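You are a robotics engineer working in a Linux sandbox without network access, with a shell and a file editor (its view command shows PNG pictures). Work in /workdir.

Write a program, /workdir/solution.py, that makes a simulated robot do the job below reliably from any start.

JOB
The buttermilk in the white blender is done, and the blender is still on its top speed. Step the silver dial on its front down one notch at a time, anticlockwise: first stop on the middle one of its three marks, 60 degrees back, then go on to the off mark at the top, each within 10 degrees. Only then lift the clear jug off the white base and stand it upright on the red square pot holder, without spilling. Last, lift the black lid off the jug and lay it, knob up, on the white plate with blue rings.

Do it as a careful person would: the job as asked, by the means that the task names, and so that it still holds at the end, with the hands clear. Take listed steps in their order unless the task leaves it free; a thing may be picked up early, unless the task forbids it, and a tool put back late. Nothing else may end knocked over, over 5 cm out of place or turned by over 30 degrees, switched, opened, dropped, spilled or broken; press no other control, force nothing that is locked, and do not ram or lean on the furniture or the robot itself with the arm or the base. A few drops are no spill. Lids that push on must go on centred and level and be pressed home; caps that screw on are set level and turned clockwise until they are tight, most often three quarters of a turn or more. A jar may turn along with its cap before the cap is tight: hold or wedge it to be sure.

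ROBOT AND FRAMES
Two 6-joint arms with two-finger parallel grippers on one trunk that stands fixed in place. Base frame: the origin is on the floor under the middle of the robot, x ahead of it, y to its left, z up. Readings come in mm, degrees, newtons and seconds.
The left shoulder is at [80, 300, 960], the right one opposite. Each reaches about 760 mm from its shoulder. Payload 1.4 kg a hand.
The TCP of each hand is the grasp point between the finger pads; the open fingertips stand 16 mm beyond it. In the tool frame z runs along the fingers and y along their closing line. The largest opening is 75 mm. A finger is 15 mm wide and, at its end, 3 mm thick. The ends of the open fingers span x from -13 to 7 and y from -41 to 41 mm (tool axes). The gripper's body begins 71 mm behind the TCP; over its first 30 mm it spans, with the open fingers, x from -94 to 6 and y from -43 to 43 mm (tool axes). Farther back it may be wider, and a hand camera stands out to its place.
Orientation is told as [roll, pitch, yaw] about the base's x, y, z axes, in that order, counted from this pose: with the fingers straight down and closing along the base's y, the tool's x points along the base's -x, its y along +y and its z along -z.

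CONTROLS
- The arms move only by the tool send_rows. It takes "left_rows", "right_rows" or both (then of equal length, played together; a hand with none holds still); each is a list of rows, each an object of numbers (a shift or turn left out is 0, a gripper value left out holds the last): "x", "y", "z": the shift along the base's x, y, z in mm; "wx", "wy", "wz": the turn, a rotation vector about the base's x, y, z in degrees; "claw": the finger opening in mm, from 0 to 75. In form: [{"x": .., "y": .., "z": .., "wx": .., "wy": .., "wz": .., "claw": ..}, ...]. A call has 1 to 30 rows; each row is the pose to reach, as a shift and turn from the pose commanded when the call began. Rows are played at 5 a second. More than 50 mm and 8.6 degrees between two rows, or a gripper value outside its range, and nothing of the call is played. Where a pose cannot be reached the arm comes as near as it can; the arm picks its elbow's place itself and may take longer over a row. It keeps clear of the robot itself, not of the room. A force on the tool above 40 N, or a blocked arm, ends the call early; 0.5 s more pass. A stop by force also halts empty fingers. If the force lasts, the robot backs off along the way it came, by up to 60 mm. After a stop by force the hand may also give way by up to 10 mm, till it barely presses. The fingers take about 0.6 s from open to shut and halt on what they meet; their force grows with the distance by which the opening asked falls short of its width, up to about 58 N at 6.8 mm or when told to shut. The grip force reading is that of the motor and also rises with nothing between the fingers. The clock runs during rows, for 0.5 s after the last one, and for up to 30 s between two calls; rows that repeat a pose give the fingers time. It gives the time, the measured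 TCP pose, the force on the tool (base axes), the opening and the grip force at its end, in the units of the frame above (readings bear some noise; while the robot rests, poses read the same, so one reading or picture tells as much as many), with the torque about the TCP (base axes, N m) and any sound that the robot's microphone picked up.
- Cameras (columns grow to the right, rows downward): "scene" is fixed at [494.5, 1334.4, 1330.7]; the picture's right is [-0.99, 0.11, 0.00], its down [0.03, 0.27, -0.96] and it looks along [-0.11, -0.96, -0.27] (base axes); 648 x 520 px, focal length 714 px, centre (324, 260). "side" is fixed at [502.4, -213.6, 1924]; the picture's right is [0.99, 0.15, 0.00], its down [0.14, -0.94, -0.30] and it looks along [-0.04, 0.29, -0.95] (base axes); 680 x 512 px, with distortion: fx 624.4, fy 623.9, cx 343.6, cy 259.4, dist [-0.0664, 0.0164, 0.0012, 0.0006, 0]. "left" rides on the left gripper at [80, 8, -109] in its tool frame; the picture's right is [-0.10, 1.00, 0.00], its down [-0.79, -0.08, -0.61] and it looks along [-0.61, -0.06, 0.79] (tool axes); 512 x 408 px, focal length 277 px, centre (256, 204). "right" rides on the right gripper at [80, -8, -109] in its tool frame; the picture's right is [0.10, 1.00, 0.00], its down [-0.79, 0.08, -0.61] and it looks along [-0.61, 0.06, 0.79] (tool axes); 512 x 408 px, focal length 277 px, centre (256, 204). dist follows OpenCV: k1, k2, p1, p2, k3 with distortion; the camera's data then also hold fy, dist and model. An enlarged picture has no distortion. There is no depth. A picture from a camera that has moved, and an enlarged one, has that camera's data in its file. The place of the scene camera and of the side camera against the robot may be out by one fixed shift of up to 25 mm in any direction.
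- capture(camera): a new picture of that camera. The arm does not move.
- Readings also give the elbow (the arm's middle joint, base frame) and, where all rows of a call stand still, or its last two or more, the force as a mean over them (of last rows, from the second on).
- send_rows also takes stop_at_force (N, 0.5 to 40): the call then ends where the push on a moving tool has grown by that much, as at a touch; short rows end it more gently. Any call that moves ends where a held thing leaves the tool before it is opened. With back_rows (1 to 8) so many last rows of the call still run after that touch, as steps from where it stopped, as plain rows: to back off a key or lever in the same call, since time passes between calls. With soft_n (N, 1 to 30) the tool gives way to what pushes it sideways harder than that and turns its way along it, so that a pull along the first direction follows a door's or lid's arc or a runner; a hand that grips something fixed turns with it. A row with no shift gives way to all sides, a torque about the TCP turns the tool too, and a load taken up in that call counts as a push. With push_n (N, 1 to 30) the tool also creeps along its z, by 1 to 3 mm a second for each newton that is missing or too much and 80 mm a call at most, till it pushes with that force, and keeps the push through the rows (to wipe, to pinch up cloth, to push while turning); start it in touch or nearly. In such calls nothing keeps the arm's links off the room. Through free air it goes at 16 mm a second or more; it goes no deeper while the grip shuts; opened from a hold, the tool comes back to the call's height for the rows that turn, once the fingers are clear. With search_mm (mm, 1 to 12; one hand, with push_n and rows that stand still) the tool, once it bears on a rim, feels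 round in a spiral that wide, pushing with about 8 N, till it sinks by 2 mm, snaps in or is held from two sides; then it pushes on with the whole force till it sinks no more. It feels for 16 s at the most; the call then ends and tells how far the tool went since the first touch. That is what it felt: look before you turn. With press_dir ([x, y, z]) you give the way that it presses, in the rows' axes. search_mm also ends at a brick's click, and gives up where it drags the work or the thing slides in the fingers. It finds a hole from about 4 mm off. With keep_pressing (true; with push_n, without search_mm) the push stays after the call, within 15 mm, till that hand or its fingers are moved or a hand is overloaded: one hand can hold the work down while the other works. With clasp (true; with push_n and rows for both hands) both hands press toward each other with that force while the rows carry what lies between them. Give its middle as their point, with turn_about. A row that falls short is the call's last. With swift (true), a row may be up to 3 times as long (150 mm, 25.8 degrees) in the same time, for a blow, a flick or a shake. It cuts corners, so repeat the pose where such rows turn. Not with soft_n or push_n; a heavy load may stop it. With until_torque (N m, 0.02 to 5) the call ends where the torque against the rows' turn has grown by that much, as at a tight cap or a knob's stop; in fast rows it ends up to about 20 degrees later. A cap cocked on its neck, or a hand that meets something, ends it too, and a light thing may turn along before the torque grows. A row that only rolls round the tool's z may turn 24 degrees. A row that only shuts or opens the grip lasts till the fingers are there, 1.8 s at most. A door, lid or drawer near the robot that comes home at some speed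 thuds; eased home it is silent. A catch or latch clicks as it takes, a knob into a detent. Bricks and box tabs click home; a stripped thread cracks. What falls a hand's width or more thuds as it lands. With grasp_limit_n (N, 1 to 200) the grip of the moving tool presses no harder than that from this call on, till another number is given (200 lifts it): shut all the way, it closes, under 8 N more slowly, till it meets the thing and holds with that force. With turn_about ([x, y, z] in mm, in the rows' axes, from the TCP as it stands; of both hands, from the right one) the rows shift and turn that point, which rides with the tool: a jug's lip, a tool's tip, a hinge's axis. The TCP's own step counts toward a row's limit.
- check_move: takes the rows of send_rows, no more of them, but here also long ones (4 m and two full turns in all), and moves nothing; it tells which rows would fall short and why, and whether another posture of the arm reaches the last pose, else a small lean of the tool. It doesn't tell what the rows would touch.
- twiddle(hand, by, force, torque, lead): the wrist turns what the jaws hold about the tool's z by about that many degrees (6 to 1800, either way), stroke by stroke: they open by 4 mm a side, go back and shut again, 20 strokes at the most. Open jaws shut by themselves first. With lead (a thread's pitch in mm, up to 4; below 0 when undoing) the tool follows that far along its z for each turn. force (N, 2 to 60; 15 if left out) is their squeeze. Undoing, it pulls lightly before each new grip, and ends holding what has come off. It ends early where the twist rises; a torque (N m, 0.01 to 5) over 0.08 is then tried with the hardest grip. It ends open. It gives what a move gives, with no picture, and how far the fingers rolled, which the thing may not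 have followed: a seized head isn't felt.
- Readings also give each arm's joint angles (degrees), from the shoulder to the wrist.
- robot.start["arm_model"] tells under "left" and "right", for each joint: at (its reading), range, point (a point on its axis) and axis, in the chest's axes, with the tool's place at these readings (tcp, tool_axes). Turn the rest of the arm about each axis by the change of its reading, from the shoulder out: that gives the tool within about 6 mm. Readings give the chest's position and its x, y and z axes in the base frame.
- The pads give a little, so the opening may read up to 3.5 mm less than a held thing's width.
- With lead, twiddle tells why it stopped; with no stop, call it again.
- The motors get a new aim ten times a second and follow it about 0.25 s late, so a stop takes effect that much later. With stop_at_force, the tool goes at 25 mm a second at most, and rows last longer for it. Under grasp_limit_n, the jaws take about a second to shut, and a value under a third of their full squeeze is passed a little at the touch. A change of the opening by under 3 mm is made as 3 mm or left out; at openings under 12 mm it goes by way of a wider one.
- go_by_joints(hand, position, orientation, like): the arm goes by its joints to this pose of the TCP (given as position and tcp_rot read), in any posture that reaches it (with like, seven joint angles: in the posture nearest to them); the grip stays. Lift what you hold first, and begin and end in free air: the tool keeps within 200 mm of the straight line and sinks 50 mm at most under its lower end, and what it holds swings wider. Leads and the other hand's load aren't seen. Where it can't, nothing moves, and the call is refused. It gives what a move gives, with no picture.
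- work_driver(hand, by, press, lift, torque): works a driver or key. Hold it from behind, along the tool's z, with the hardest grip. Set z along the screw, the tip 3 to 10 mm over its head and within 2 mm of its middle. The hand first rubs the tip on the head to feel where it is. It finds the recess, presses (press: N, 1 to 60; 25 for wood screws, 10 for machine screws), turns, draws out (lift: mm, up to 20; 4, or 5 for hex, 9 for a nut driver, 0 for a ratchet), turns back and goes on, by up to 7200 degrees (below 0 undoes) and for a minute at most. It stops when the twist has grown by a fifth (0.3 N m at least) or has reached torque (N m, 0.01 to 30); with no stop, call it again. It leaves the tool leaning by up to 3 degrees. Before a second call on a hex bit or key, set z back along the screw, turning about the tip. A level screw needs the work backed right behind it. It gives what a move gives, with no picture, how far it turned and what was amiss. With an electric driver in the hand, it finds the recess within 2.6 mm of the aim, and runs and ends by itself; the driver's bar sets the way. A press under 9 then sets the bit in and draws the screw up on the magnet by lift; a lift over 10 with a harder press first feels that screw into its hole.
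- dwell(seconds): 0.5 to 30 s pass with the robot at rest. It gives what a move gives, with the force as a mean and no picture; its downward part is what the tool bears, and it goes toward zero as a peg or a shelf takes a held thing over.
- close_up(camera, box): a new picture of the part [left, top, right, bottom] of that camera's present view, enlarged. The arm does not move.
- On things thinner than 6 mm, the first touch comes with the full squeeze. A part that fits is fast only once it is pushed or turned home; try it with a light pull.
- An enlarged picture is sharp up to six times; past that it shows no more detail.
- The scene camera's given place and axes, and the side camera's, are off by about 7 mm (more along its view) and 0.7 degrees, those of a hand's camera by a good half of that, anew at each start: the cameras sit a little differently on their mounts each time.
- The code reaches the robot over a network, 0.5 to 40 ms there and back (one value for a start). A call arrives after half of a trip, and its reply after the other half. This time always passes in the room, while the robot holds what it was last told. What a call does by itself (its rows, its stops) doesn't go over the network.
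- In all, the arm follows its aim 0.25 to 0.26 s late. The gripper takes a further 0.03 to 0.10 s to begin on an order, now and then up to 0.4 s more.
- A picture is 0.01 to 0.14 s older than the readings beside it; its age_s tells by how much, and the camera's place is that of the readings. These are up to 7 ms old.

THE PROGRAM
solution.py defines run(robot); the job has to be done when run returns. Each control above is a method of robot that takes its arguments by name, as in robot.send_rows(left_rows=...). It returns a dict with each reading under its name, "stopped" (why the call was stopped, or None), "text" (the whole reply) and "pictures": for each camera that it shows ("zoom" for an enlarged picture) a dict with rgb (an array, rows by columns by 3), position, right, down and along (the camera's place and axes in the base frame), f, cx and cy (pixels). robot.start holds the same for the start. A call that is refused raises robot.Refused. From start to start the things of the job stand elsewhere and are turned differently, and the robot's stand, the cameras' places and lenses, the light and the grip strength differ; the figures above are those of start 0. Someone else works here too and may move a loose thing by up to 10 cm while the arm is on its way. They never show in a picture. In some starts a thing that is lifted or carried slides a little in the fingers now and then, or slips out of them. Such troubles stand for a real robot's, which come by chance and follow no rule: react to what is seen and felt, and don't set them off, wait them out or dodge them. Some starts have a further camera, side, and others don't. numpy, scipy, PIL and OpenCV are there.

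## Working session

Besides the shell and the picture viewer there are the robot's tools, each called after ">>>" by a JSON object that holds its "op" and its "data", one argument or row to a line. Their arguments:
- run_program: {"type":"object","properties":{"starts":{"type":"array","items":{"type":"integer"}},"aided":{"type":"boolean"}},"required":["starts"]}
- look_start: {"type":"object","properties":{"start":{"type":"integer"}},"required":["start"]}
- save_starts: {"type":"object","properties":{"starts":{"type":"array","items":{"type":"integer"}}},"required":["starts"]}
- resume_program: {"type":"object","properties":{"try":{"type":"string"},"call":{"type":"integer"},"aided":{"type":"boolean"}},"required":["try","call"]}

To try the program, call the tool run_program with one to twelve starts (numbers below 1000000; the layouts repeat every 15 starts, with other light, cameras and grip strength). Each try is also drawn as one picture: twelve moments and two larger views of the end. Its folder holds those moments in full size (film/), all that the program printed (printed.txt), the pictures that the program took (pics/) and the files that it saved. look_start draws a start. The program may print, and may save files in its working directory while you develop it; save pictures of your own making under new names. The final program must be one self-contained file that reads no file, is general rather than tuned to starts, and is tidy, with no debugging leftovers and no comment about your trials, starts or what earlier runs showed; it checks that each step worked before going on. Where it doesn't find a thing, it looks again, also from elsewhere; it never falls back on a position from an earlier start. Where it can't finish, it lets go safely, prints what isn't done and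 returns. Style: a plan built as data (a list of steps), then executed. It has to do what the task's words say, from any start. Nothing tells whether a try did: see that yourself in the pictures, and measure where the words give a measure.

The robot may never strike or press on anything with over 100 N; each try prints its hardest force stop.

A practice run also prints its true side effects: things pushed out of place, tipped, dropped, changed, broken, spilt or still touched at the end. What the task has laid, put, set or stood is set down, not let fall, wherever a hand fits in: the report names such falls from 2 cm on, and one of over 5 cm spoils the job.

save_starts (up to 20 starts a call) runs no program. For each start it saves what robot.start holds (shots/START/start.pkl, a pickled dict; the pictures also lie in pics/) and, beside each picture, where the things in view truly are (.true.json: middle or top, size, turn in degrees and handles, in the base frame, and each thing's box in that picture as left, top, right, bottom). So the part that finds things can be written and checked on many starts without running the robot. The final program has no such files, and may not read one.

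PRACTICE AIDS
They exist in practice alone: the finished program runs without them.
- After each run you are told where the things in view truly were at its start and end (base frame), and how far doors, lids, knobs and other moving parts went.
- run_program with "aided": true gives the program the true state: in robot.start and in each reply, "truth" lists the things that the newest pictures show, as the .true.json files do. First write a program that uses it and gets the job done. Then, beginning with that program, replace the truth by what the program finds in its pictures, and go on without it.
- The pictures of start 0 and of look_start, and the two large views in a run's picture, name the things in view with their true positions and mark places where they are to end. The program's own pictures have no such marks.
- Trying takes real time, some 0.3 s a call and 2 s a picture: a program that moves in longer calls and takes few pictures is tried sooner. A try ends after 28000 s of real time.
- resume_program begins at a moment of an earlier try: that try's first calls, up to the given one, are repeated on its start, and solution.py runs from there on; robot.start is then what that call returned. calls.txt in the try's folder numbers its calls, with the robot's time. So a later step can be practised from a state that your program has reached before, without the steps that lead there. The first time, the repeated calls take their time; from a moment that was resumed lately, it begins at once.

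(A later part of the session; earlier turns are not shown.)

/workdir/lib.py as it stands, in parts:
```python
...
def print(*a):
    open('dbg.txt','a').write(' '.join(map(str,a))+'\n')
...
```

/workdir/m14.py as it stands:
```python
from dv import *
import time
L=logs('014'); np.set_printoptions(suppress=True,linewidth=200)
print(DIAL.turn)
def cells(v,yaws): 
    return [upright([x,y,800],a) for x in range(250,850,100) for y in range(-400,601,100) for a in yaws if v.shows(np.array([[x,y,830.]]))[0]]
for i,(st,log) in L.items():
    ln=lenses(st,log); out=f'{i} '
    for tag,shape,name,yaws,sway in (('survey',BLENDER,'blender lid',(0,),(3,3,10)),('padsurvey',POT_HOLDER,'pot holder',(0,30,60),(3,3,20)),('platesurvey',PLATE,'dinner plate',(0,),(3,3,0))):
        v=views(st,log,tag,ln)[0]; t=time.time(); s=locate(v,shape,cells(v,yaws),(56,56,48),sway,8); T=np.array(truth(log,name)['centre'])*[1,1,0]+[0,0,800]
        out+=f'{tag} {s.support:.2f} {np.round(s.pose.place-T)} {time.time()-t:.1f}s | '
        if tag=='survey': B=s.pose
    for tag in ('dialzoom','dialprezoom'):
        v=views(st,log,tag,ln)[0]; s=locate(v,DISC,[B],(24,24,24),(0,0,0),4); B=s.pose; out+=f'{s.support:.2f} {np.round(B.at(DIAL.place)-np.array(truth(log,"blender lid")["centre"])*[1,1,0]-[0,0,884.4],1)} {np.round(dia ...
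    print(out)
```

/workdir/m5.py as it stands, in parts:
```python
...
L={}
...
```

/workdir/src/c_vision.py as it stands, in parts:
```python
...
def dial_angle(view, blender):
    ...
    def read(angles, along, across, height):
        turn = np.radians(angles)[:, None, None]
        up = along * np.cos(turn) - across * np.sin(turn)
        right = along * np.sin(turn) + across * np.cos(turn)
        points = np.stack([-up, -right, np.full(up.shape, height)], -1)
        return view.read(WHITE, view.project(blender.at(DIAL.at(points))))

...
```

```bash
cd /workdir && cat lib.py && cat mk.sh
```

```text
import numpy as np, cv2, pickle, time
from scipy.spatial.transform import Rotation as Rot
from scipy.optimize import least_squares
R0=np.diag([-1.,1.,-1.])
def rv(v): return Rot.from_rotvec(np.radians(np.asarray(v,float))).as_matrix()
def logR(R): return np.degrees(Rot.from_matrix(R).as_rotvec())
def rpy(a): return Rot.from_euler('xyz',a,degrees=True).as_matrix()@R0
def to_rpy(R): return Rot.from_matrix(R@R0.T).as_euler('xyz',degrees=True)
def unit(v):
    v=np.asarray(v,float); return v/np.linalg.norm(v)
class Kin:
    def __init__(s,m,chest=(0,0,960)):
        s.at=np.array(m['at']); s.rng=np.array(m['range']); s.pt=np.array(m['point'])+chest; s.ax=np.array(m['axis'])
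        s.tcp=np.array(m['tcp'])+chest
        U,_,V=np.linalg.svd(np.array(m['tool_axes']).T); s.R=U@V
        s.idx=[i for i in range(7) if np.linalg.norm(s.ax[i])>.5]
    def fk(s,q,full=False):
        R=np.eye(3); t=np.zeros(3); pts=[]; axs=[]
        for i in s.idx:
            pts.append(R@s.pt[i]+t); axs.append(R@s.ax[i])
            Ri=rv(unit(s.ax[i])*(q[i]-s.at[i]))
            t=t+R@(s.pt[i]-Ri@s.pt[i]); R=R@Ri
        if full: return R@s.tcp+t,R@s.R,np.array(pts),np.array(axs)
        return R@s.tcp+t,R@s.R
    def ik(s,p,R,q0=None):
        q=np.array(s.at if q0 is None else q0,float)
        for _ in range(60):
            pp,RR,pts,axs=s.fk(q,True)
            e=np.r_[p-pp,logR(R@RR.T)*3]
            if np.abs(e).max()<.02: break
            J=np.vstack([np.radians(np.cross(axs,pp-pts)).T,axs.T*3])
            dq=np.linalg.solve(J.T@J+.05*np.eye(6),J.T@e)
            dq*=min(1,20/np.abs(dq).max())
            q[s.idx]+=dq; q=np.clip(q,s.rng[:,0],s.rng[:,1])
        return q,np.linalg.norm(e[:3]),np.linalg.norm(e[3:])/3
class Rob:
    def __init__(s,robot):
        s.r=robot; s.last=robot.start; s.log=[]
        s.cmd={h:s.pose(h) for h in('left','right')}
        s.n=0
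    def pose(s,h): return np.array(s.last[h+'_position'],float),rpy(s.last[h+'_tcp_rot'])
    def call(s,name,tag='',**kw):
        r=getattr(s.r,name)(**kw); s.n+=1
        if 'left_position' in r or 'right_position' in r: s.last={**s.last,**r}
        s.log.append((name,tag,{k:v for k,v in kw.items()},{k:v for k,v in r.items()}))
        return r
    def save(s,f='log.pkl'):
        pickle.dump((dict(s.r.start),s.log),open(f,'wb'))
    def path(s,h,poses,claw=None,step=30,dstep=7,hold=0,tag='',**kw):
        p,R=s.cmd[h]; seq=[]
        for p1,R1 in poses:
            p1=np.array(p1,float); w=logR(R1@R.T)
            n=max(1,int(np.ceil(max(np.linalg.norm(p1-p)/step,np.linalg.norm(w)/dstep))))
            seq+=[(p+(p1-p)*k/n,rv(w*k/n)@R) for k in range(1,n+1)]
            p,R=p1,R1
        seq+=[seq[-1]]*hold
        while seq:
            part,seq=seq[:30],seq[30:]
            p0,Rc=s.cmd[h]; rows=[]
            for p,R in part:
                row=dict(zip(('x','y','z','wx','wy','wz'),map(float,np.r_[p-p0,logR(R@Rc.T)])))
                if claw is not None: row['claw']=float(claw)
                rows.append(row)
            r=s.call('send_rows',tag,**{h+'_rows':rows},**kw)
            s.cmd[h]=part[-1]
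            if r['stopped']:
                print('STOPPED',r['stopped']); s.cmd[h]=s.pose(h); break
        s.show(h,tag)
        return r
    def show(s,h,tag=''):
        p,R=s.pose(h); L=s.last
        print(f"[{s.n}] t={L['clock']} {tag} {h} p={p} dp={np.round(p-s.cmd[h][0],1)} dR={np.round(logR(R@s.cmd[h][1].T),1)} F={L[h+'_wrist_force']} T={L[h+'_ft_torque']} w={L[h+'_grip_width']} g={L[h+'_finger_force']} q={L[h+'_joint angles']}", *[l for l in L['text'].split('\n') if 'sound' in l.lower() or 'hear' in l.lower()])
    def go(s,h,p,R,**kw): return s.path(h,[(p,R)],**kw)
    def grip(s,h,claw,**kw): return s.path(h,[s.cmd[h]],claw=claw,**kw)
    def cap(s,c,tag=''):
        r=s.call('capture',tag,camera=c); return r['pictures'][c]
    def zoom(s,c,box,tag=''):
        r=s.call('close_up',tag,camera=c,box=[int(b) for b in box]); return r['pictures']['zoom']
    def thing(s,name):
        for r in [l[3] for l in s.log[::-1]]+[s.r.start]:
            tr=r.get('truth')
            if tr:
                for t in (tr['things'] if isinstance(tr,dict) else tr):
                    if t['name']==name: return t
def proj(c,P):
    d=np.asarray(P,float)-c['position']; z=d@c['along']
    x=d@c['right']/z; y=d@c['down']/z
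    if 'dist' in c and c['dist'] is not None:
        k1,k2,p1,p2,k3=c['dist']; r2=x*x+y*y; k=1+k1*r2+k2*r2**2+k3*r2**3
        x,y=x*k+2*p1*x*y+p2*(r2+2*x*x),y*k+p1*(r2+2*y*y)+2*p2*x*y
    return np.stack([c['f']*x+c['cx'],c.get('fy',c['f'])*y+c['cy']],-1)
def boxat(c,P,r):
    u,v=proj(c,P); H,W=c['rgb'].shape[:2]
    u=np.clip(u,r*W/H,W-r*W/H); v=np.clip(v,r,H-r)
    return [u-r*W/H,v-r,u+r*W/H,v+r]
def settle(b,h,p,R,n=2,tag='',gain=.8):
    p=np.array(p,float)
    for _ in range(n):
        pm,Rm=b.pose(h); e=p-pm; w=logR(R@Rm.T)
        if np.linalg.norm(e)<1.5 and np.linalg.norm(w)<.7: break
        pc,Rc=b.cmd[h]
        b.go(h,pc+gain*e,rv(gain*w)@Rc,tag=tag+' settle')
        print('    err',np.round(b.pose(h)[0]-p,1),np.round(logR(b.pose(h)[1]@R.T),1))
def tr(b,name,*keys):
    t=b.thing(name); print('   TRUTH',name,{k:t.get(k) for k in keys})
_out=[]
def print(*a):
    open('dbg.txt','a').write(' '.join(map(str,a))+'\n')
KP=np.array([80,80,80,10,10,10.])
def loaded(K,p,R,com,W,q0=None):
    """command pose that holds the TCP at p,R with weight W at com (tool frame)"""
    q,e1,e2=K.ik(p,R,q0); pp,RR,pts,axs=K.fk(q,True)
    tau=np.cross(axs,pp+RR@com-pts)@np.array([0,0,-W])/1000
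    qc=q.copy(); qc[K.idx]-=np.degrees(tau/KP)
    return K.fk(qc)
def joints(b,h,e,tag=''):
    r=b.call('go_by_joints',tag,hand=h,position=[float(x) for x in e[0]],orientation=[float(x) for x in to_rpy(e[1])],like=[float(x) for x in b.last[h+'_joint angles']])
    if r['stopped']: print('STOPPED',r['stopped'])
    b.cmd[h]=b.pose(h) if r['stopped'] else e
    b.show(h,tag); return r
#!/bin/bash
cat lib.py "$1" > solution.py
```

```bash
cd /workdir && for f in e12.py e13.py e3.py; do echo "=== $f"; cat $f; done; ls runs; cat m5.py | head -30; cat m6.py | head -30; cat summ.py mont.py
```

```text
=== e12.py
def run(robot):
    b=Rob(robot); h='left'
    def look(cam=True):
        b.cap('scene'); tr(b,'blender lid','centre','tilt','foot_top_z','handles'); tr(b,'blender jug','centre','tilt','foot_top_z')
        if cam: b.cap(h)
    b.go('right',[400,-150,1000],rpy([0,-70,10]),tag='away')
    look(False)
    N=np.array(b.thing('blender lid')['handles'][0]); yaw=np.degrees(np.arctan2(N[1]-300,N[0]-80)); R=rpy([0,-45,yaw]); f=rv([0,0,yaw])@[1,0,0]
    b.go(h,[400,300,1000],rpy([0,-20,0]))
    b.go(h,N-f*100+[0,0,90],R,claw=70); settle(b,h,N-f*100+[0,0,90],R); look()
    G=N-f*8+[0,0,14]
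    b.go(h,b.cmd[h][0]+(G+[0,0,40]-b.pose(h)[0]),b.cmd[h][1],step=15); settle(b,h,G+[0,0,40],R); look()
    for k in range(6):
        b.go(h,b.cmd[h][0]+[0,0,-20 if k==0 else -7],b.cmd[h][1],step=5,tag='down',hold=2); look(k in(0,3,5))
    b.grip(h,0,tag='grip',grasp_limit_n=30); look()
    for k in range(5):
        b.go(h,b.cmd[h][0]+[0,0,12],b.cmd[h][1],step=4,tag='lift',hold=2); look(k in (2,4))
    b.save()
=== e13.py
def view(h,eye,tg,roll=0):
    d=np.array(tg,float)-eye; yaw=np.degrees(np.arctan2(d[1],d[0])); e=np.degrees(np.arcsin(d[2]/np.linalg.norm(d)))
    R=rv(unit(d)*roll)@rpy([0,-(75+e),yaw]); return np.array(eye)-R@[80,8 if h=='left' else -8,-109],R
def run(robot):
    b=Rob(robot)
    def zoom(h,c,P,r,tag):
        d=(P-c['position'])@c['along']; b.zoom(h,boxat(c,P,min(200,r*277/d)),tag)
    def T(n):
        t=b.thing(n); return np.array(t['centre']) if t else None
    h='left'
    b.go(h,[400,300,1000],rpy([0,-20,0]),step=45)
    b.go(h,*view(h,np.array([330,380,1080]),(520,100,812)),step=45,dstep=8); c=b.cap(h,'padsurvey'); pot=T('pot holder'); zoom(h,c,pot,120,'padzoom')
    h='right'
    b.go(h,[400,-300,1000],rpy([0,-30,0]),step=45)
    b.go(h,*view(h,np.array([300,-160,1100]),(340,350,812)),step=45,dstep=8); c=b.cap(h,'platesurvey'); pl=T('dinner plate'); zoom(h,c,pl,130,'platezoom')
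    b.go(h,*view(h,np.array([270,-100,1020]),(620,-60,900)),step=45,dstep=8); c=b.cap(h,'survey')
    D=T('mixer grinder speed dial'); B=D+[93,0,0]; zoom(h,c,D+[40,0,40],130,'surveyzoom')
    b.go(h,[D[0]-110,D[1],940],rpy([0,-45,0]),step=45); c=b.cap(h,'dialview'); zoom(h,c,D,65,'dialzoom')
    ax=unit([1,0,-.06]); Ra=rv(ax*30)@rpy([0,-57,0]); Ga=D+rv(ax*30)@[-12,0,4]
    b.go(h,Ga-ax*55,Ra,step=45); c=b.cap(h,'dialpre'); zoom(h,c,D,60,'dialprezoom')
    b.go(h,[D[0]-120,D[1]-60,980],rpy([0,-60,0]),step=45)
    b.go(h,[B[0]-150,B[1]-120,1070],rpy([0,-70,0]),step=45); c=b.cap(h,'handleview')
    b.go(h,[B[0]-65,B[1]-108,1085],rpy([0,-80,0]),step=45); c=b.cap(h,'handlepre')
    b.save()
=== e3.py
def run(robot):
    b=Rob(robot); h='right'
    B=np.array([670,-60.]); H=np.array([670,-168,1077.]); pot=np.array([521,151,812.])
    def look(tag=''):
        b.cap('scene',tag); tr(b,'blender jug','centre','yaw','tilt','foot_top_z','handles'); tr(b,'blender lid','centre','tilt','foot_top_z')
    R=rpy([0,-90,0])
    b.go(h,[480,-120,960],rpy([0,-60,0]),claw=46)
    b.go(h,H+[-90,0,0],R); settle(b,h,H+[-90,0,0],R); b.cap(h)
    b.go(h,b.cmd[h][0]+[60,0,0],b.cmd[h][1],step=15); settle(b,h,H+[-30,0,0],R); b.cap(h)
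    b.go(h,b.cmd[h][0]+[40,0,0],b.cmd[h][1],step=10); settle(b,h,H+[10,0,0],R); b.cap(h); look()
    b.grip(h,0,grasp_limit_n=200,tag='grip'); b.cap(h); look()
    for dz in (10,10,10,10,20):
        b.go(h,b.cmd[h][0]+[0,0,dz],b.cmd[h][1],step=5,tag='lift',hold=2); look()
    b.cap(h)
    settle(b,h,H+[10,0,50],R); look(); b.cap(h)
    R2=rv([0,0,25])@R; G=pot+rv([0,0,25])@np.array([10,-108,127.])
    off=b.cmd[h][0]-b.pose(h)[0]; Ro=b.cmd[h][1]@b.pose(h)[1].T
    b.go(h,np.r_[G[:2],1127]+off,rv([0,0,25])@b.cmd[h][1],step=15,dstep=3,tag='carry'); look(); b.cap(h)
    b.go(h,G+[0,0,40]+off,b.cmd[h][1],step=15,tag='down'); settle(b,h,G+[0,0,40],R2); look(); b.cap(h)
    for k in range(7):
        b.go(h,b.cmd[h][0]+[0,0,-10],b.cmd[h][1],step=5,tag='lower',hold=3); look()
        if b.thing('blender jug')['foot_top_z'][0]<813 and b.last[h+'_wrist_force'][2]>0: break
    b.grip(h,46,tag='open'); look(); b.cap(h)
    b.go(h,b.cmd[h][0]-R2[:,2]*90,b.cmd[h][1],step=15,tag='back'); look(); b.cap(h)
    b.save()
002_start10
003_start10
004_start10
005_start10
006_start10
007_start10
008_start10
009_start10
010_start10
011_start10
012_start10
013_start10
014_start0
014_start1
014_start12
014_start14
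014_start2
014_start3
014_start4
014_start5
014_start7
014_start8
from lib import *
from builtins import print
import json,glob
L={}
for i in range(15):
    s=pickle.load(open(f'shots/{i}/start.pkl','rb')); th={}
    for f in glob.glob(f'shots/{i}/pics/*.true.json'):
        for t in json.load(open(f))['things']: th.setdefault(t['name'],t)
    L[i]=(s,th)
if __name__=='__main__':
  m=L[0][0]['arm_model']['left']; print(m)
  for i,(s,th) in L.items():
    K=Kin(s['arm_model']['left']); pot=th['pot holder']['centre']; pl=th['dinner plate']['centre']; B=th['blender lid']['centre']
    yaw=np.degrees(np.arctan2(pot[1]-300,pot[0]-80)); ok=[]
    for t in range(0,70,5):
        q,e1,e2=K.ik(np.array([pot[0],pot[1],1090.]),rpy([0,-t,yaw]))
        if e1<.5 and e2<.3: ok.append(t)
    yaw2=np.degrees(np.arctan2(pl[1]-300,pl[0]-80)); ok2=[]
    for t in range(0,70,5):
        q,e1,e2=K.ik(np.array([pl[0],pl[1],845.]),rpy([0,-t,yaw2]))
        if e1<.5 and e2<.3: ok2.append(t)
    print(i,'B',B[:2],'pot',pot[:2],th['pot holder']['yaw'],'plate',pl[:2],'knob pitch',ok[:1],'plate pitch',ok2[-1:])
from m5 import *
def view(h,eye,tg,roll=0):
    d=np.array(tg,float)-eye; yaw=np.degrees(np.arctan2(d[1],d[0])); e=np.degrees(np.arcsin(d[2]/np.linalg.norm(d)))
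    R=rv(unit(d)*roll)@rpy([0,-(75+e),yaw]); return np.array(eye)-R@[80,8 if h=='left' else -8,-109],R
if __name__=='__main__':
  for i in (0,2,4,5,8,12):
    s,th=L[i]; pot=th['pot holder']['centre']; pl=th['dinner plate']['centre']
    for h,eye,tg in (('left',(330,380,1080),pot),('right',(330,-150,1120),pl),('right',(280,-130,1100),pl),('right',(270,-100,1020),(620,-60,900))):
        K=Kin(s['arm_model'][h]); p,R=view(h,np.array(eye),tg); q,e1,e2=K.ik(p,R)
        print(i,h,np.round(p),np.round(to_rpy(R)),np.round(q),round(e1,1),round(e2,1))
import pickle,json,numpy as np,glob,sys
for i in map(int,sys.argv[1:]):
    s=pickle.load(open(f'shots/{i}/start.pkl','rb'))
    th={}
    for f in glob.glob(f'shots/{i}/pics/*.true.json'):
        for t in json.load(open(f))['things']: th.setdefault(t['name'],t)
    print('==',i,list(s['pictures']),'scene',s['pictures']['scene']['position'],s['pictures']['scene']['along'],s['pictures']['scene']['f'], s['pictures'].get('side',{}).get('position'), s['chest position'],s['left_position'],s['right_position'])
    for n in ['mixer grinder speed dial','blender jug','blender lid','pot holder','dinner plate']:
        t=th.get(n)
        print('   ',n,{k:v for k,v in t.items() if k not in('name','box','moves','shut_open','tilt')} if t else None)
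    print('   ',[ (n,t['centre']) for n,t in th.items() if n not in ['mixer grinder speed dial','blender jug','blender lid','pot holder','dinner plate']])
import sys,cv2,numpy as np,os
def mont(files,cols,out,scale=1.0,label=True):
    ims=[]
    for f in files:
        im=cv2.imread(f) if isinstance(f,str) else f
        if im is None: im=np.zeros((10,10,3),np.uint8)
        im=cv2.resize(im,None,fx=scale,fy=scale,interpolation=cv2.INTER_AREA if scale<1 else cv2.INTER_CUBIC)
        if label and isinstance(f,str): cv2.putText(im,f[-32:],(3,14),0,0.45,(0,255,255),1)
        ims.append(im)
    h=max(i.shape[0] for i in ims);w=max(i.shape[1] for i in ims)
    rows=(len(ims)+cols-1)//cols
    M=np.zeros((rows*h,cols*w,3),np.uint8)
    for k,i in enumerate(ims): M[k//cols*h:k//cols*h+i.shape[0],k%cols*w:k%cols*w+i.shape[1]]=i
    cv2.imwrite(out,M)
if __name__=='__main__':
    mont(sys.argv[4:],int(sys.argv[2]),sys.argv[1],float(sys.argv[3]))
```

```bash
cd /workdir && sed -i 's/points = np.stack(\[-up, -right, np.full(up.shape, height)\], -1)/points = np.stack([up, -right, np.full(up.shape, height)], -1)/' src/c_vision.py && python3 m14.py
```

```text
[[ 0.05989229  0.         -0.99820485]
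 [-0.          1.         -0.        ]
 [ 0.99820485  0.          0.05989229]]
0 survey 1.00 [ 6. 20. 14.] 0.9s | padsurvey 0.97 [-15.   1.  12.] 3.0s | platesurvey 1.00 [-5. 24. 33.] 1.4s | 1.00 [-79.8   6.6   7.3] [120.   16.3] 1.00 [-82.9   3.   14.7] [120.5  25.4] 
1 survey 1.00 [ 9. 17. 37.] 0.8s | padsurvey 0.96 [-16.  10.   9.] 2.7s | platesurvey 1.00 [16. 22. 42.] 1.2s | 1.00 [-78.8   7.3  20.4] [120.   20.5] 1.00 [-85.7   3.6  22.8] [121.   25.4] 
2 survey 1.00 [ 1. 12. -6.] 0.8s | padsurvey 0.96 [-5.  9. -1.] 2.9s | platesurvey 1.00 [-12.  10.  12.] 1.2s | 1.00 [-76.9   1.3  -2.6] [120.   12.9] 1.00 [-77.5   0.8   0.8] [120.   14.9] 
3 survey 0.99 [  0.  -7. -18.] 0.8s | padsurvey 0.95 [-6.  7. -8.] 2.9s | platesurvey 0.99 [-9. -6. -9.] 1.1s | 1.00 [-78.8  -3.7 -12.8] [119.5  16.6] 1.00 [-75.7  -0.8 -13.8] [120.5  16.5] 
4 survey 1.00 [ 3.  8. 15.] 0.7s | padsurvey 0.96 [-7. 17.  4.] 2.9s | platesurvey 0.95 [ 6.  9. 17.] 1.2s | 1.00 [-79.   -0.7  12.2] [120.   16.6] 1.00 [-82.5  -0.8  12.6] [120.5  19.3] 
5 survey 1.00 [  4. -13. -15.] 0.8s | padsurvey 0.98 [-14.   7.   6.] 2.9s | platesurvey 1.00 [ -6.  -6. -15.] 1.2s | 1.00 [-78.4  -4.5  -9.6] [119.5  18. ] 1.00 [-76.1  -1.1 -12. ] [120.   15.1] 
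7 survey 1.00 [ 5.  9. 10.] 0.7s | padsurvey 0.98 [10. 18. 23.] 2.8s | platesurvey 1.00 [ 4. 10. 17.] 1.2s | 1.00 [-78.5   1.8   6.3] [120.   15.1] 1.00 [-81.8   1.    8. ] [120.   16.6] 
8 survey 1.00 [ -1.  -9. -26.] 0.7s | padsurvey 0.98 [-8.  2.  9.] 3.0s | platesurvey 1.00 [-14. -12. -17.] 1.6s | 1.00 [-76.   -8.9 -15.2] [120.   17.8] 1.00 [-72.7  -4.2 -16.9] [120.   15.2] 
12 survey 1.00 [4. 8. 2.] 0.7s | padsurvey 0.95 [-4. -5.  5.] 2.8s | platesurvey 0.99 [-4. 12. 16.] 1.2s | 1.00 [-78.9   3.8   0.8] [120.   15.5] 1.00 [-80.1   2.2   3.4] [120.   16.3] 
14 survey 1.00 [  1.  -7. -17.] 0.8s | padsurvey 0.95 [-29.   7.  -2.] 2.9s | platesurvey 1.00 [-13.  -2.  -9.] 1.2s | 1.00 [-77.2  -3.3  -7.2] [120.   20.4] 1.00 [-75.7  -1.4  -9.1] [120.  18.] 
```

```bash
cd /workdir && cat e2.py; echo ======; cat e11.py; echo ======; cat e10.py; ls runs/012_start10 runs/003_start10; python3 -c "
from m5 import *
for i,(s,th) in L.items():
    print(i,'B',th['blender lid']['centre'][:2],'pot',th['pot holder']['centre'][:2],th['pot holder']['yaw'],'plate',th['dinner plate']['centre'][:2], 'jug yaw', th['blender jug'].get('yaw'), s['chest position'], s['left_position'], s['right_position'])
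print(L[0][0]['arm_model']['right'])
print(L[0][0].keys())
"
```

```text
def run(robot):
    b=Rob(robot); h='right'
    DN='mixer grinder speed dial'
    D=np.array(b.thing(DN)['centre']); ax=unit([1,0,-.06])
    c=robot.start['pictures']['scene']; box=boxat(c,D+[-30,0,10],90)
    b.go(h,[400,-300,980],rpy([0,-30,0]))
    Rm=rpy([0,-57,0])
    G=D+[-12,0,4]
    for k in range(2):
        Ra=rv(ax*30)@Rm; Ga=D+rv(ax*30)@(G-D)
        b.go(h,Ga-ax*50,Ra,claw=55,tag='pre')
        settle(b,h,Ga-ax*50,Ra)
        b.cap(h)
        b.go(h,b.cmd[h][0]+ax*50,b.cmd[h][1],step=10,tag='in')
        settle(b,h,Ga,Ra)
        b.cap(h); b.zoom('scene',box)
        b.grip(h,0,tag='grip',grasp_limit_n=25)
        b.cap(h); tr(b,DN,'now')
        p0,R0_=b.cmd[h]
        for a in (10,20,30,40,50,60):
            Q=rv(-ax*a)
            r=b.path(h,[(D+Q@(p0-D),Q@R0_)],dstep=5,tag=f'turn{a}')
            b.zoom('scene',box) if a in (30,60) else b.cap(h)
            tr(b,DN,'now')
        print(r['text'][-400:])
        b.grip(h,55,tag='open')
        b.cap(h); tr(b,DN,'now')
        b.go(h,b.cmd[h][0]-ax*50,b.cmd[h][1],step=15,tag='out')
        b.cap(h); tr(b,DN,'now'); tr(b,'mixer grinder','centre','yaw')
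    b.save()
======
def run(robot):
    b=Rob(robot); h='right'; K=Kin(robot.start['arm_model'][h])
    p,R=b.pose(h); com=R.T@np.array([-8,100,-40.]); W=9
    def look(t=None,Rt=None,cam=False):
        b.cap('scene'); tr(b,'blender jug','yaw','tilt','foot_top_z','handles')
        if t is not None: print('    err',np.round(b.pose(h)[0]-t,1),np.round(logR(b.pose(h)[1]@Rt.T),1))
        if cam: b.cap(h)
    def go(P,Q,w,tag,cam=False):
        joints(b,h,loaded(K,P,Q,com,w),tag); look(P,Q,cam)
    go(p,R,4,'load',True); go(p,R,8,'load'); go(p+[0,0,15],R,9,'lift'); go(p+[0,0,40],R,9,'lift',True)
    go(p+[0,0,40],R,9,'same')
    pot=np.array([521,151,812.]); Z=rv([0,0,20]); R2=Z@R; G=pot+Z@np.array([10,-108,128.])
    up=p+[0,0,40]; G1=np.r_[G[:2],up[2]]
    go(up+(G1-up)*.25,rv([0,0,5])@R,W,'carry')
    go(G1,R2,W,'carry',True)
    go(G+[0,0,100],R2,W,'down')
    go(G+[0,0,40],R2,W,'down',True)
    for z in (25,15,5,-5,-15):
        go(G+[0,0,z],R2,W,f'z{z}')
    pm,Rm=b.pose(h)
    go(pm,R2,4.5,'unload'); go(pm,R2,0,'unload',True)
    b.grip(h,46,tag='open'); look()
    b.go(h,b.cmd[h][0]-R2[:,2]*90,b.cmd[h][1],step=15,tag='back'); look(cam=True)
    tr(b,'pot holder','centre','yaw')
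    b.save()
======
def run(robot):
    b=Rob(robot); h='right'; K=Kin(robot.start['arm_model'][h])
    b.cmd[h]=(b.cmd[h][0]+[2,-.3,-12.2],rv([-1.5,1.4,.3])@b.cmd[h][1])
    p,R=b.pose(h); com=R.T@np.array([-8,100,-40.])
    L=lambda w,d=np.zeros(3):loaded(K,p+d,R,com,w)
    b.show=lambda *a:None
    for w in (5.5,7.5,-6,-8,-10,-12):
        for tag,kw in [('plain',{}),('plainH',dict(hold=3)),('swift',dict(swift=True)),('swiftH',dict(swift=True,hold=3)),('joints',None)]:
            e=L(w)
            if kw is None:
                r=b.call('go_by_joints',hand=h,position=[float(x) for x in e[0]],orientation=[float(x) for x in to_rpy(e[1])]); b.cmd[h]=b.pose(h) if r['stopped'] else e
            else: r=b.path(h,[L(w*k/4) for k in (1,2,3,4)],step=49,dstep=8.5,**kw)
            print(w,tag,'BLOCK' if r['stopped'] else 'ok',np.round(b.pose(h)[0]-e[0]),np.round(logR(b.pose(h)[1]@e[1].T)),r[h+'_wrist_force'],r['clock'])
            b.path(h,[L(0)],step=40)
    b.save()
runs/003_start10:
calls.txt
film
film.png
log.pkl
pics
printed.txt
solution.py

runs/012_start10:
calls.txt
dbg.txt
film
film.png
log.pkl
pics
printed.txt
solution.py
0 B [670.0, -60.0] pot [480.0, 100.0] -90.0 plate [320.0, 349.0] jug yaw -90.0 [0.1, -0.0, 960.0] [397.1, 299.9, 886.6] [398.9, -303.1, 885.4]
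1 B [720.0, -10.0] pot [530.0, 150.0] -90.0 plate [357.0, 383.0] jug yaw -90.0 [-0.0, -0.1, 960.1] [397.7, 301.5, 885.8] [399.4, -302.0, 884.6]
2 B [720.0, -60.0] pot [620.0, 142.0] 92.0 plate [384.0, 348.0] jug yaw -90.0 [0.1, 0.2, 959.9] [396.7, 299.6, 885.9] [397.2, -299.8, 884.8]
3 B [670.0, -110.0] pot [509.0, 65.0] 96.0 plate [302.0, 303.0] jug yaw -90.0 [-0.1, 0.2, 960.0] [393.6, 299.6, 893.2] [396.5, -302.9, 884.4]
4 B [720.0, -110.0] pot [530.0, 21.0] 170.0 plate [390.0, 260.0] jug yaw -90.0 [0.0, -0.1, 960.0] [396.9, 303.2, 885.4] [397.9, -299.9, 884.7]
5 B [720.0, -60.0] pot [530.0, 100.0] -90.0 plate [370.0, 422.0] jug yaw -90.0 [0.0, -0.2, 960.0] [397.2, 300.5, 885.5] [396.0, -302.3, 884.5]
6 B [670.0, -60.0] pot [512.0, 119.0] 0.0 plate [331.0, 369.0] jug yaw -90.0 [0.1, -0.0, 960.0] [397.4, 302.4, 887.4] [399.8, -299.8, 886.0]
7 B [670.0, -60.0] pot [547.0, 127.0] 177.0 plate [310.0, 386.0] jug yaw -90.0 [-0.1, -0.0, 959.9] [399.4, 299.7, 886.5] [398.4, -299.7, 885.5]
8 B [670.0, -10.0] pot [480.0, 150.0] -90.0 plate [300.0, 396.0] jug yaw -90.0 [-0.0, 0.0, 960.1] [398.2, 303.0, 885.9] [393.5, -300.0, 884.5]
9 B [670.0, -60.0] pot [508.0, 133.0] 85.0 plate [313.0, 403.0] jug yaw -90.0 [-0.2, 0.0, 960.0] [396.2, 302.4, 886.7] [396.8, -300.5, 885.3]
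10 B [670.0, -60.0] pot [521.0, 151.0] 91.0 plate [319.0, 403.0] jug yaw -90.0 [0.0, -0.0, 960.1] [398.0, 299.2, 886.4] [398.9, -298.2, 885.4]
11 B [670.0, -60.0] pot [480.0, 100.0] -90.0 plate [334.0, 324.0] jug yaw -90.0 [0.1, 0.2, 960.2] [397.1, 299.3, 886.4] [398.4, -299.6, 885.3]
12 B [670.0, -60.0] pot [479.0, 63.0] 100.0 plate [309.0, 328.0] jug yaw -90.0 [-0.1, -0.1, 960.2] [395.1, 300.1, 886.1] [397.9, -302.0, 885.1]
13 B [670.0, -60.0] pot [480.0, 100.0] -90.0 plate [318.0, 343.0] jug yaw -90.0 [0.1, -0.0, 960.1] [397.2, 299.7, 886.4] [399.0, -299.9, 885.0]
14 B [670.0, -10.0] pot [472.0, 119.0] -90.0 plate [319.0, 387.0] jug yaw -90.0 [-0.0, -0.1, 960.0] [394.8, 302.8, 890.2] [396.5, -299.8, 885.4]
{'at': [-0.25, 26.64, 0.0, 93.18, 59.64, 90.44, -0.25], 'range': [[-148.0, 173.0], [-88.0, 118.0], [0.0, 0.0], [2.0, 175.0], [-88.0, 88.0], [2.0, 178.0], [-118.0, 118.0]], 'point': [[60.0, -300.0, -40.9], [80.0, -300.1, 0.0], [80.0, -300.1, 0.0], [198.4, -300.6, 236.0], [440.8, -301.6, 166.2], [481.0, -301.8, 92.6], [441.8, -301.9, 56.9]], 'axis': [[0.0, 0.0, 1.0], [0.0043, 1.0, 0.0], [0.0, 0.0, 0.0], [0.0043, 1.0, 0.0], [0.0043, 1.0, 0.0], [-0.9999, 0.0043, -0.0094], [0.0094, -0.0078, -0.9999]], 'slides': [False, False, False, False, False, False, False], 'tcp': [399.0, -302.9, -74.5], 'tool_axes': [[-1.0, 0.0, -0.0094], [0.0001, 1.0, -0.0078], [0.0094, -0.0078, -0.9999]]}
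dict_keys(['stopped', 'text', 'clock', 'left_position', 'left_tcp_rot', 'left_wrist_force', 'left_ft_torque', 'left_grip_width', 'left_finger_force', 'left_joint angles', 'left_elbow', 'right_position', 'right_tcp_rot', 'right_wrist_force', 'right_ft_torque', 'right_grip_width', 'right_finger_force', 'right_joint angles', 'right_elbow', 'chest position', 'chest axes', 'pictures', 'arm_model'])
```

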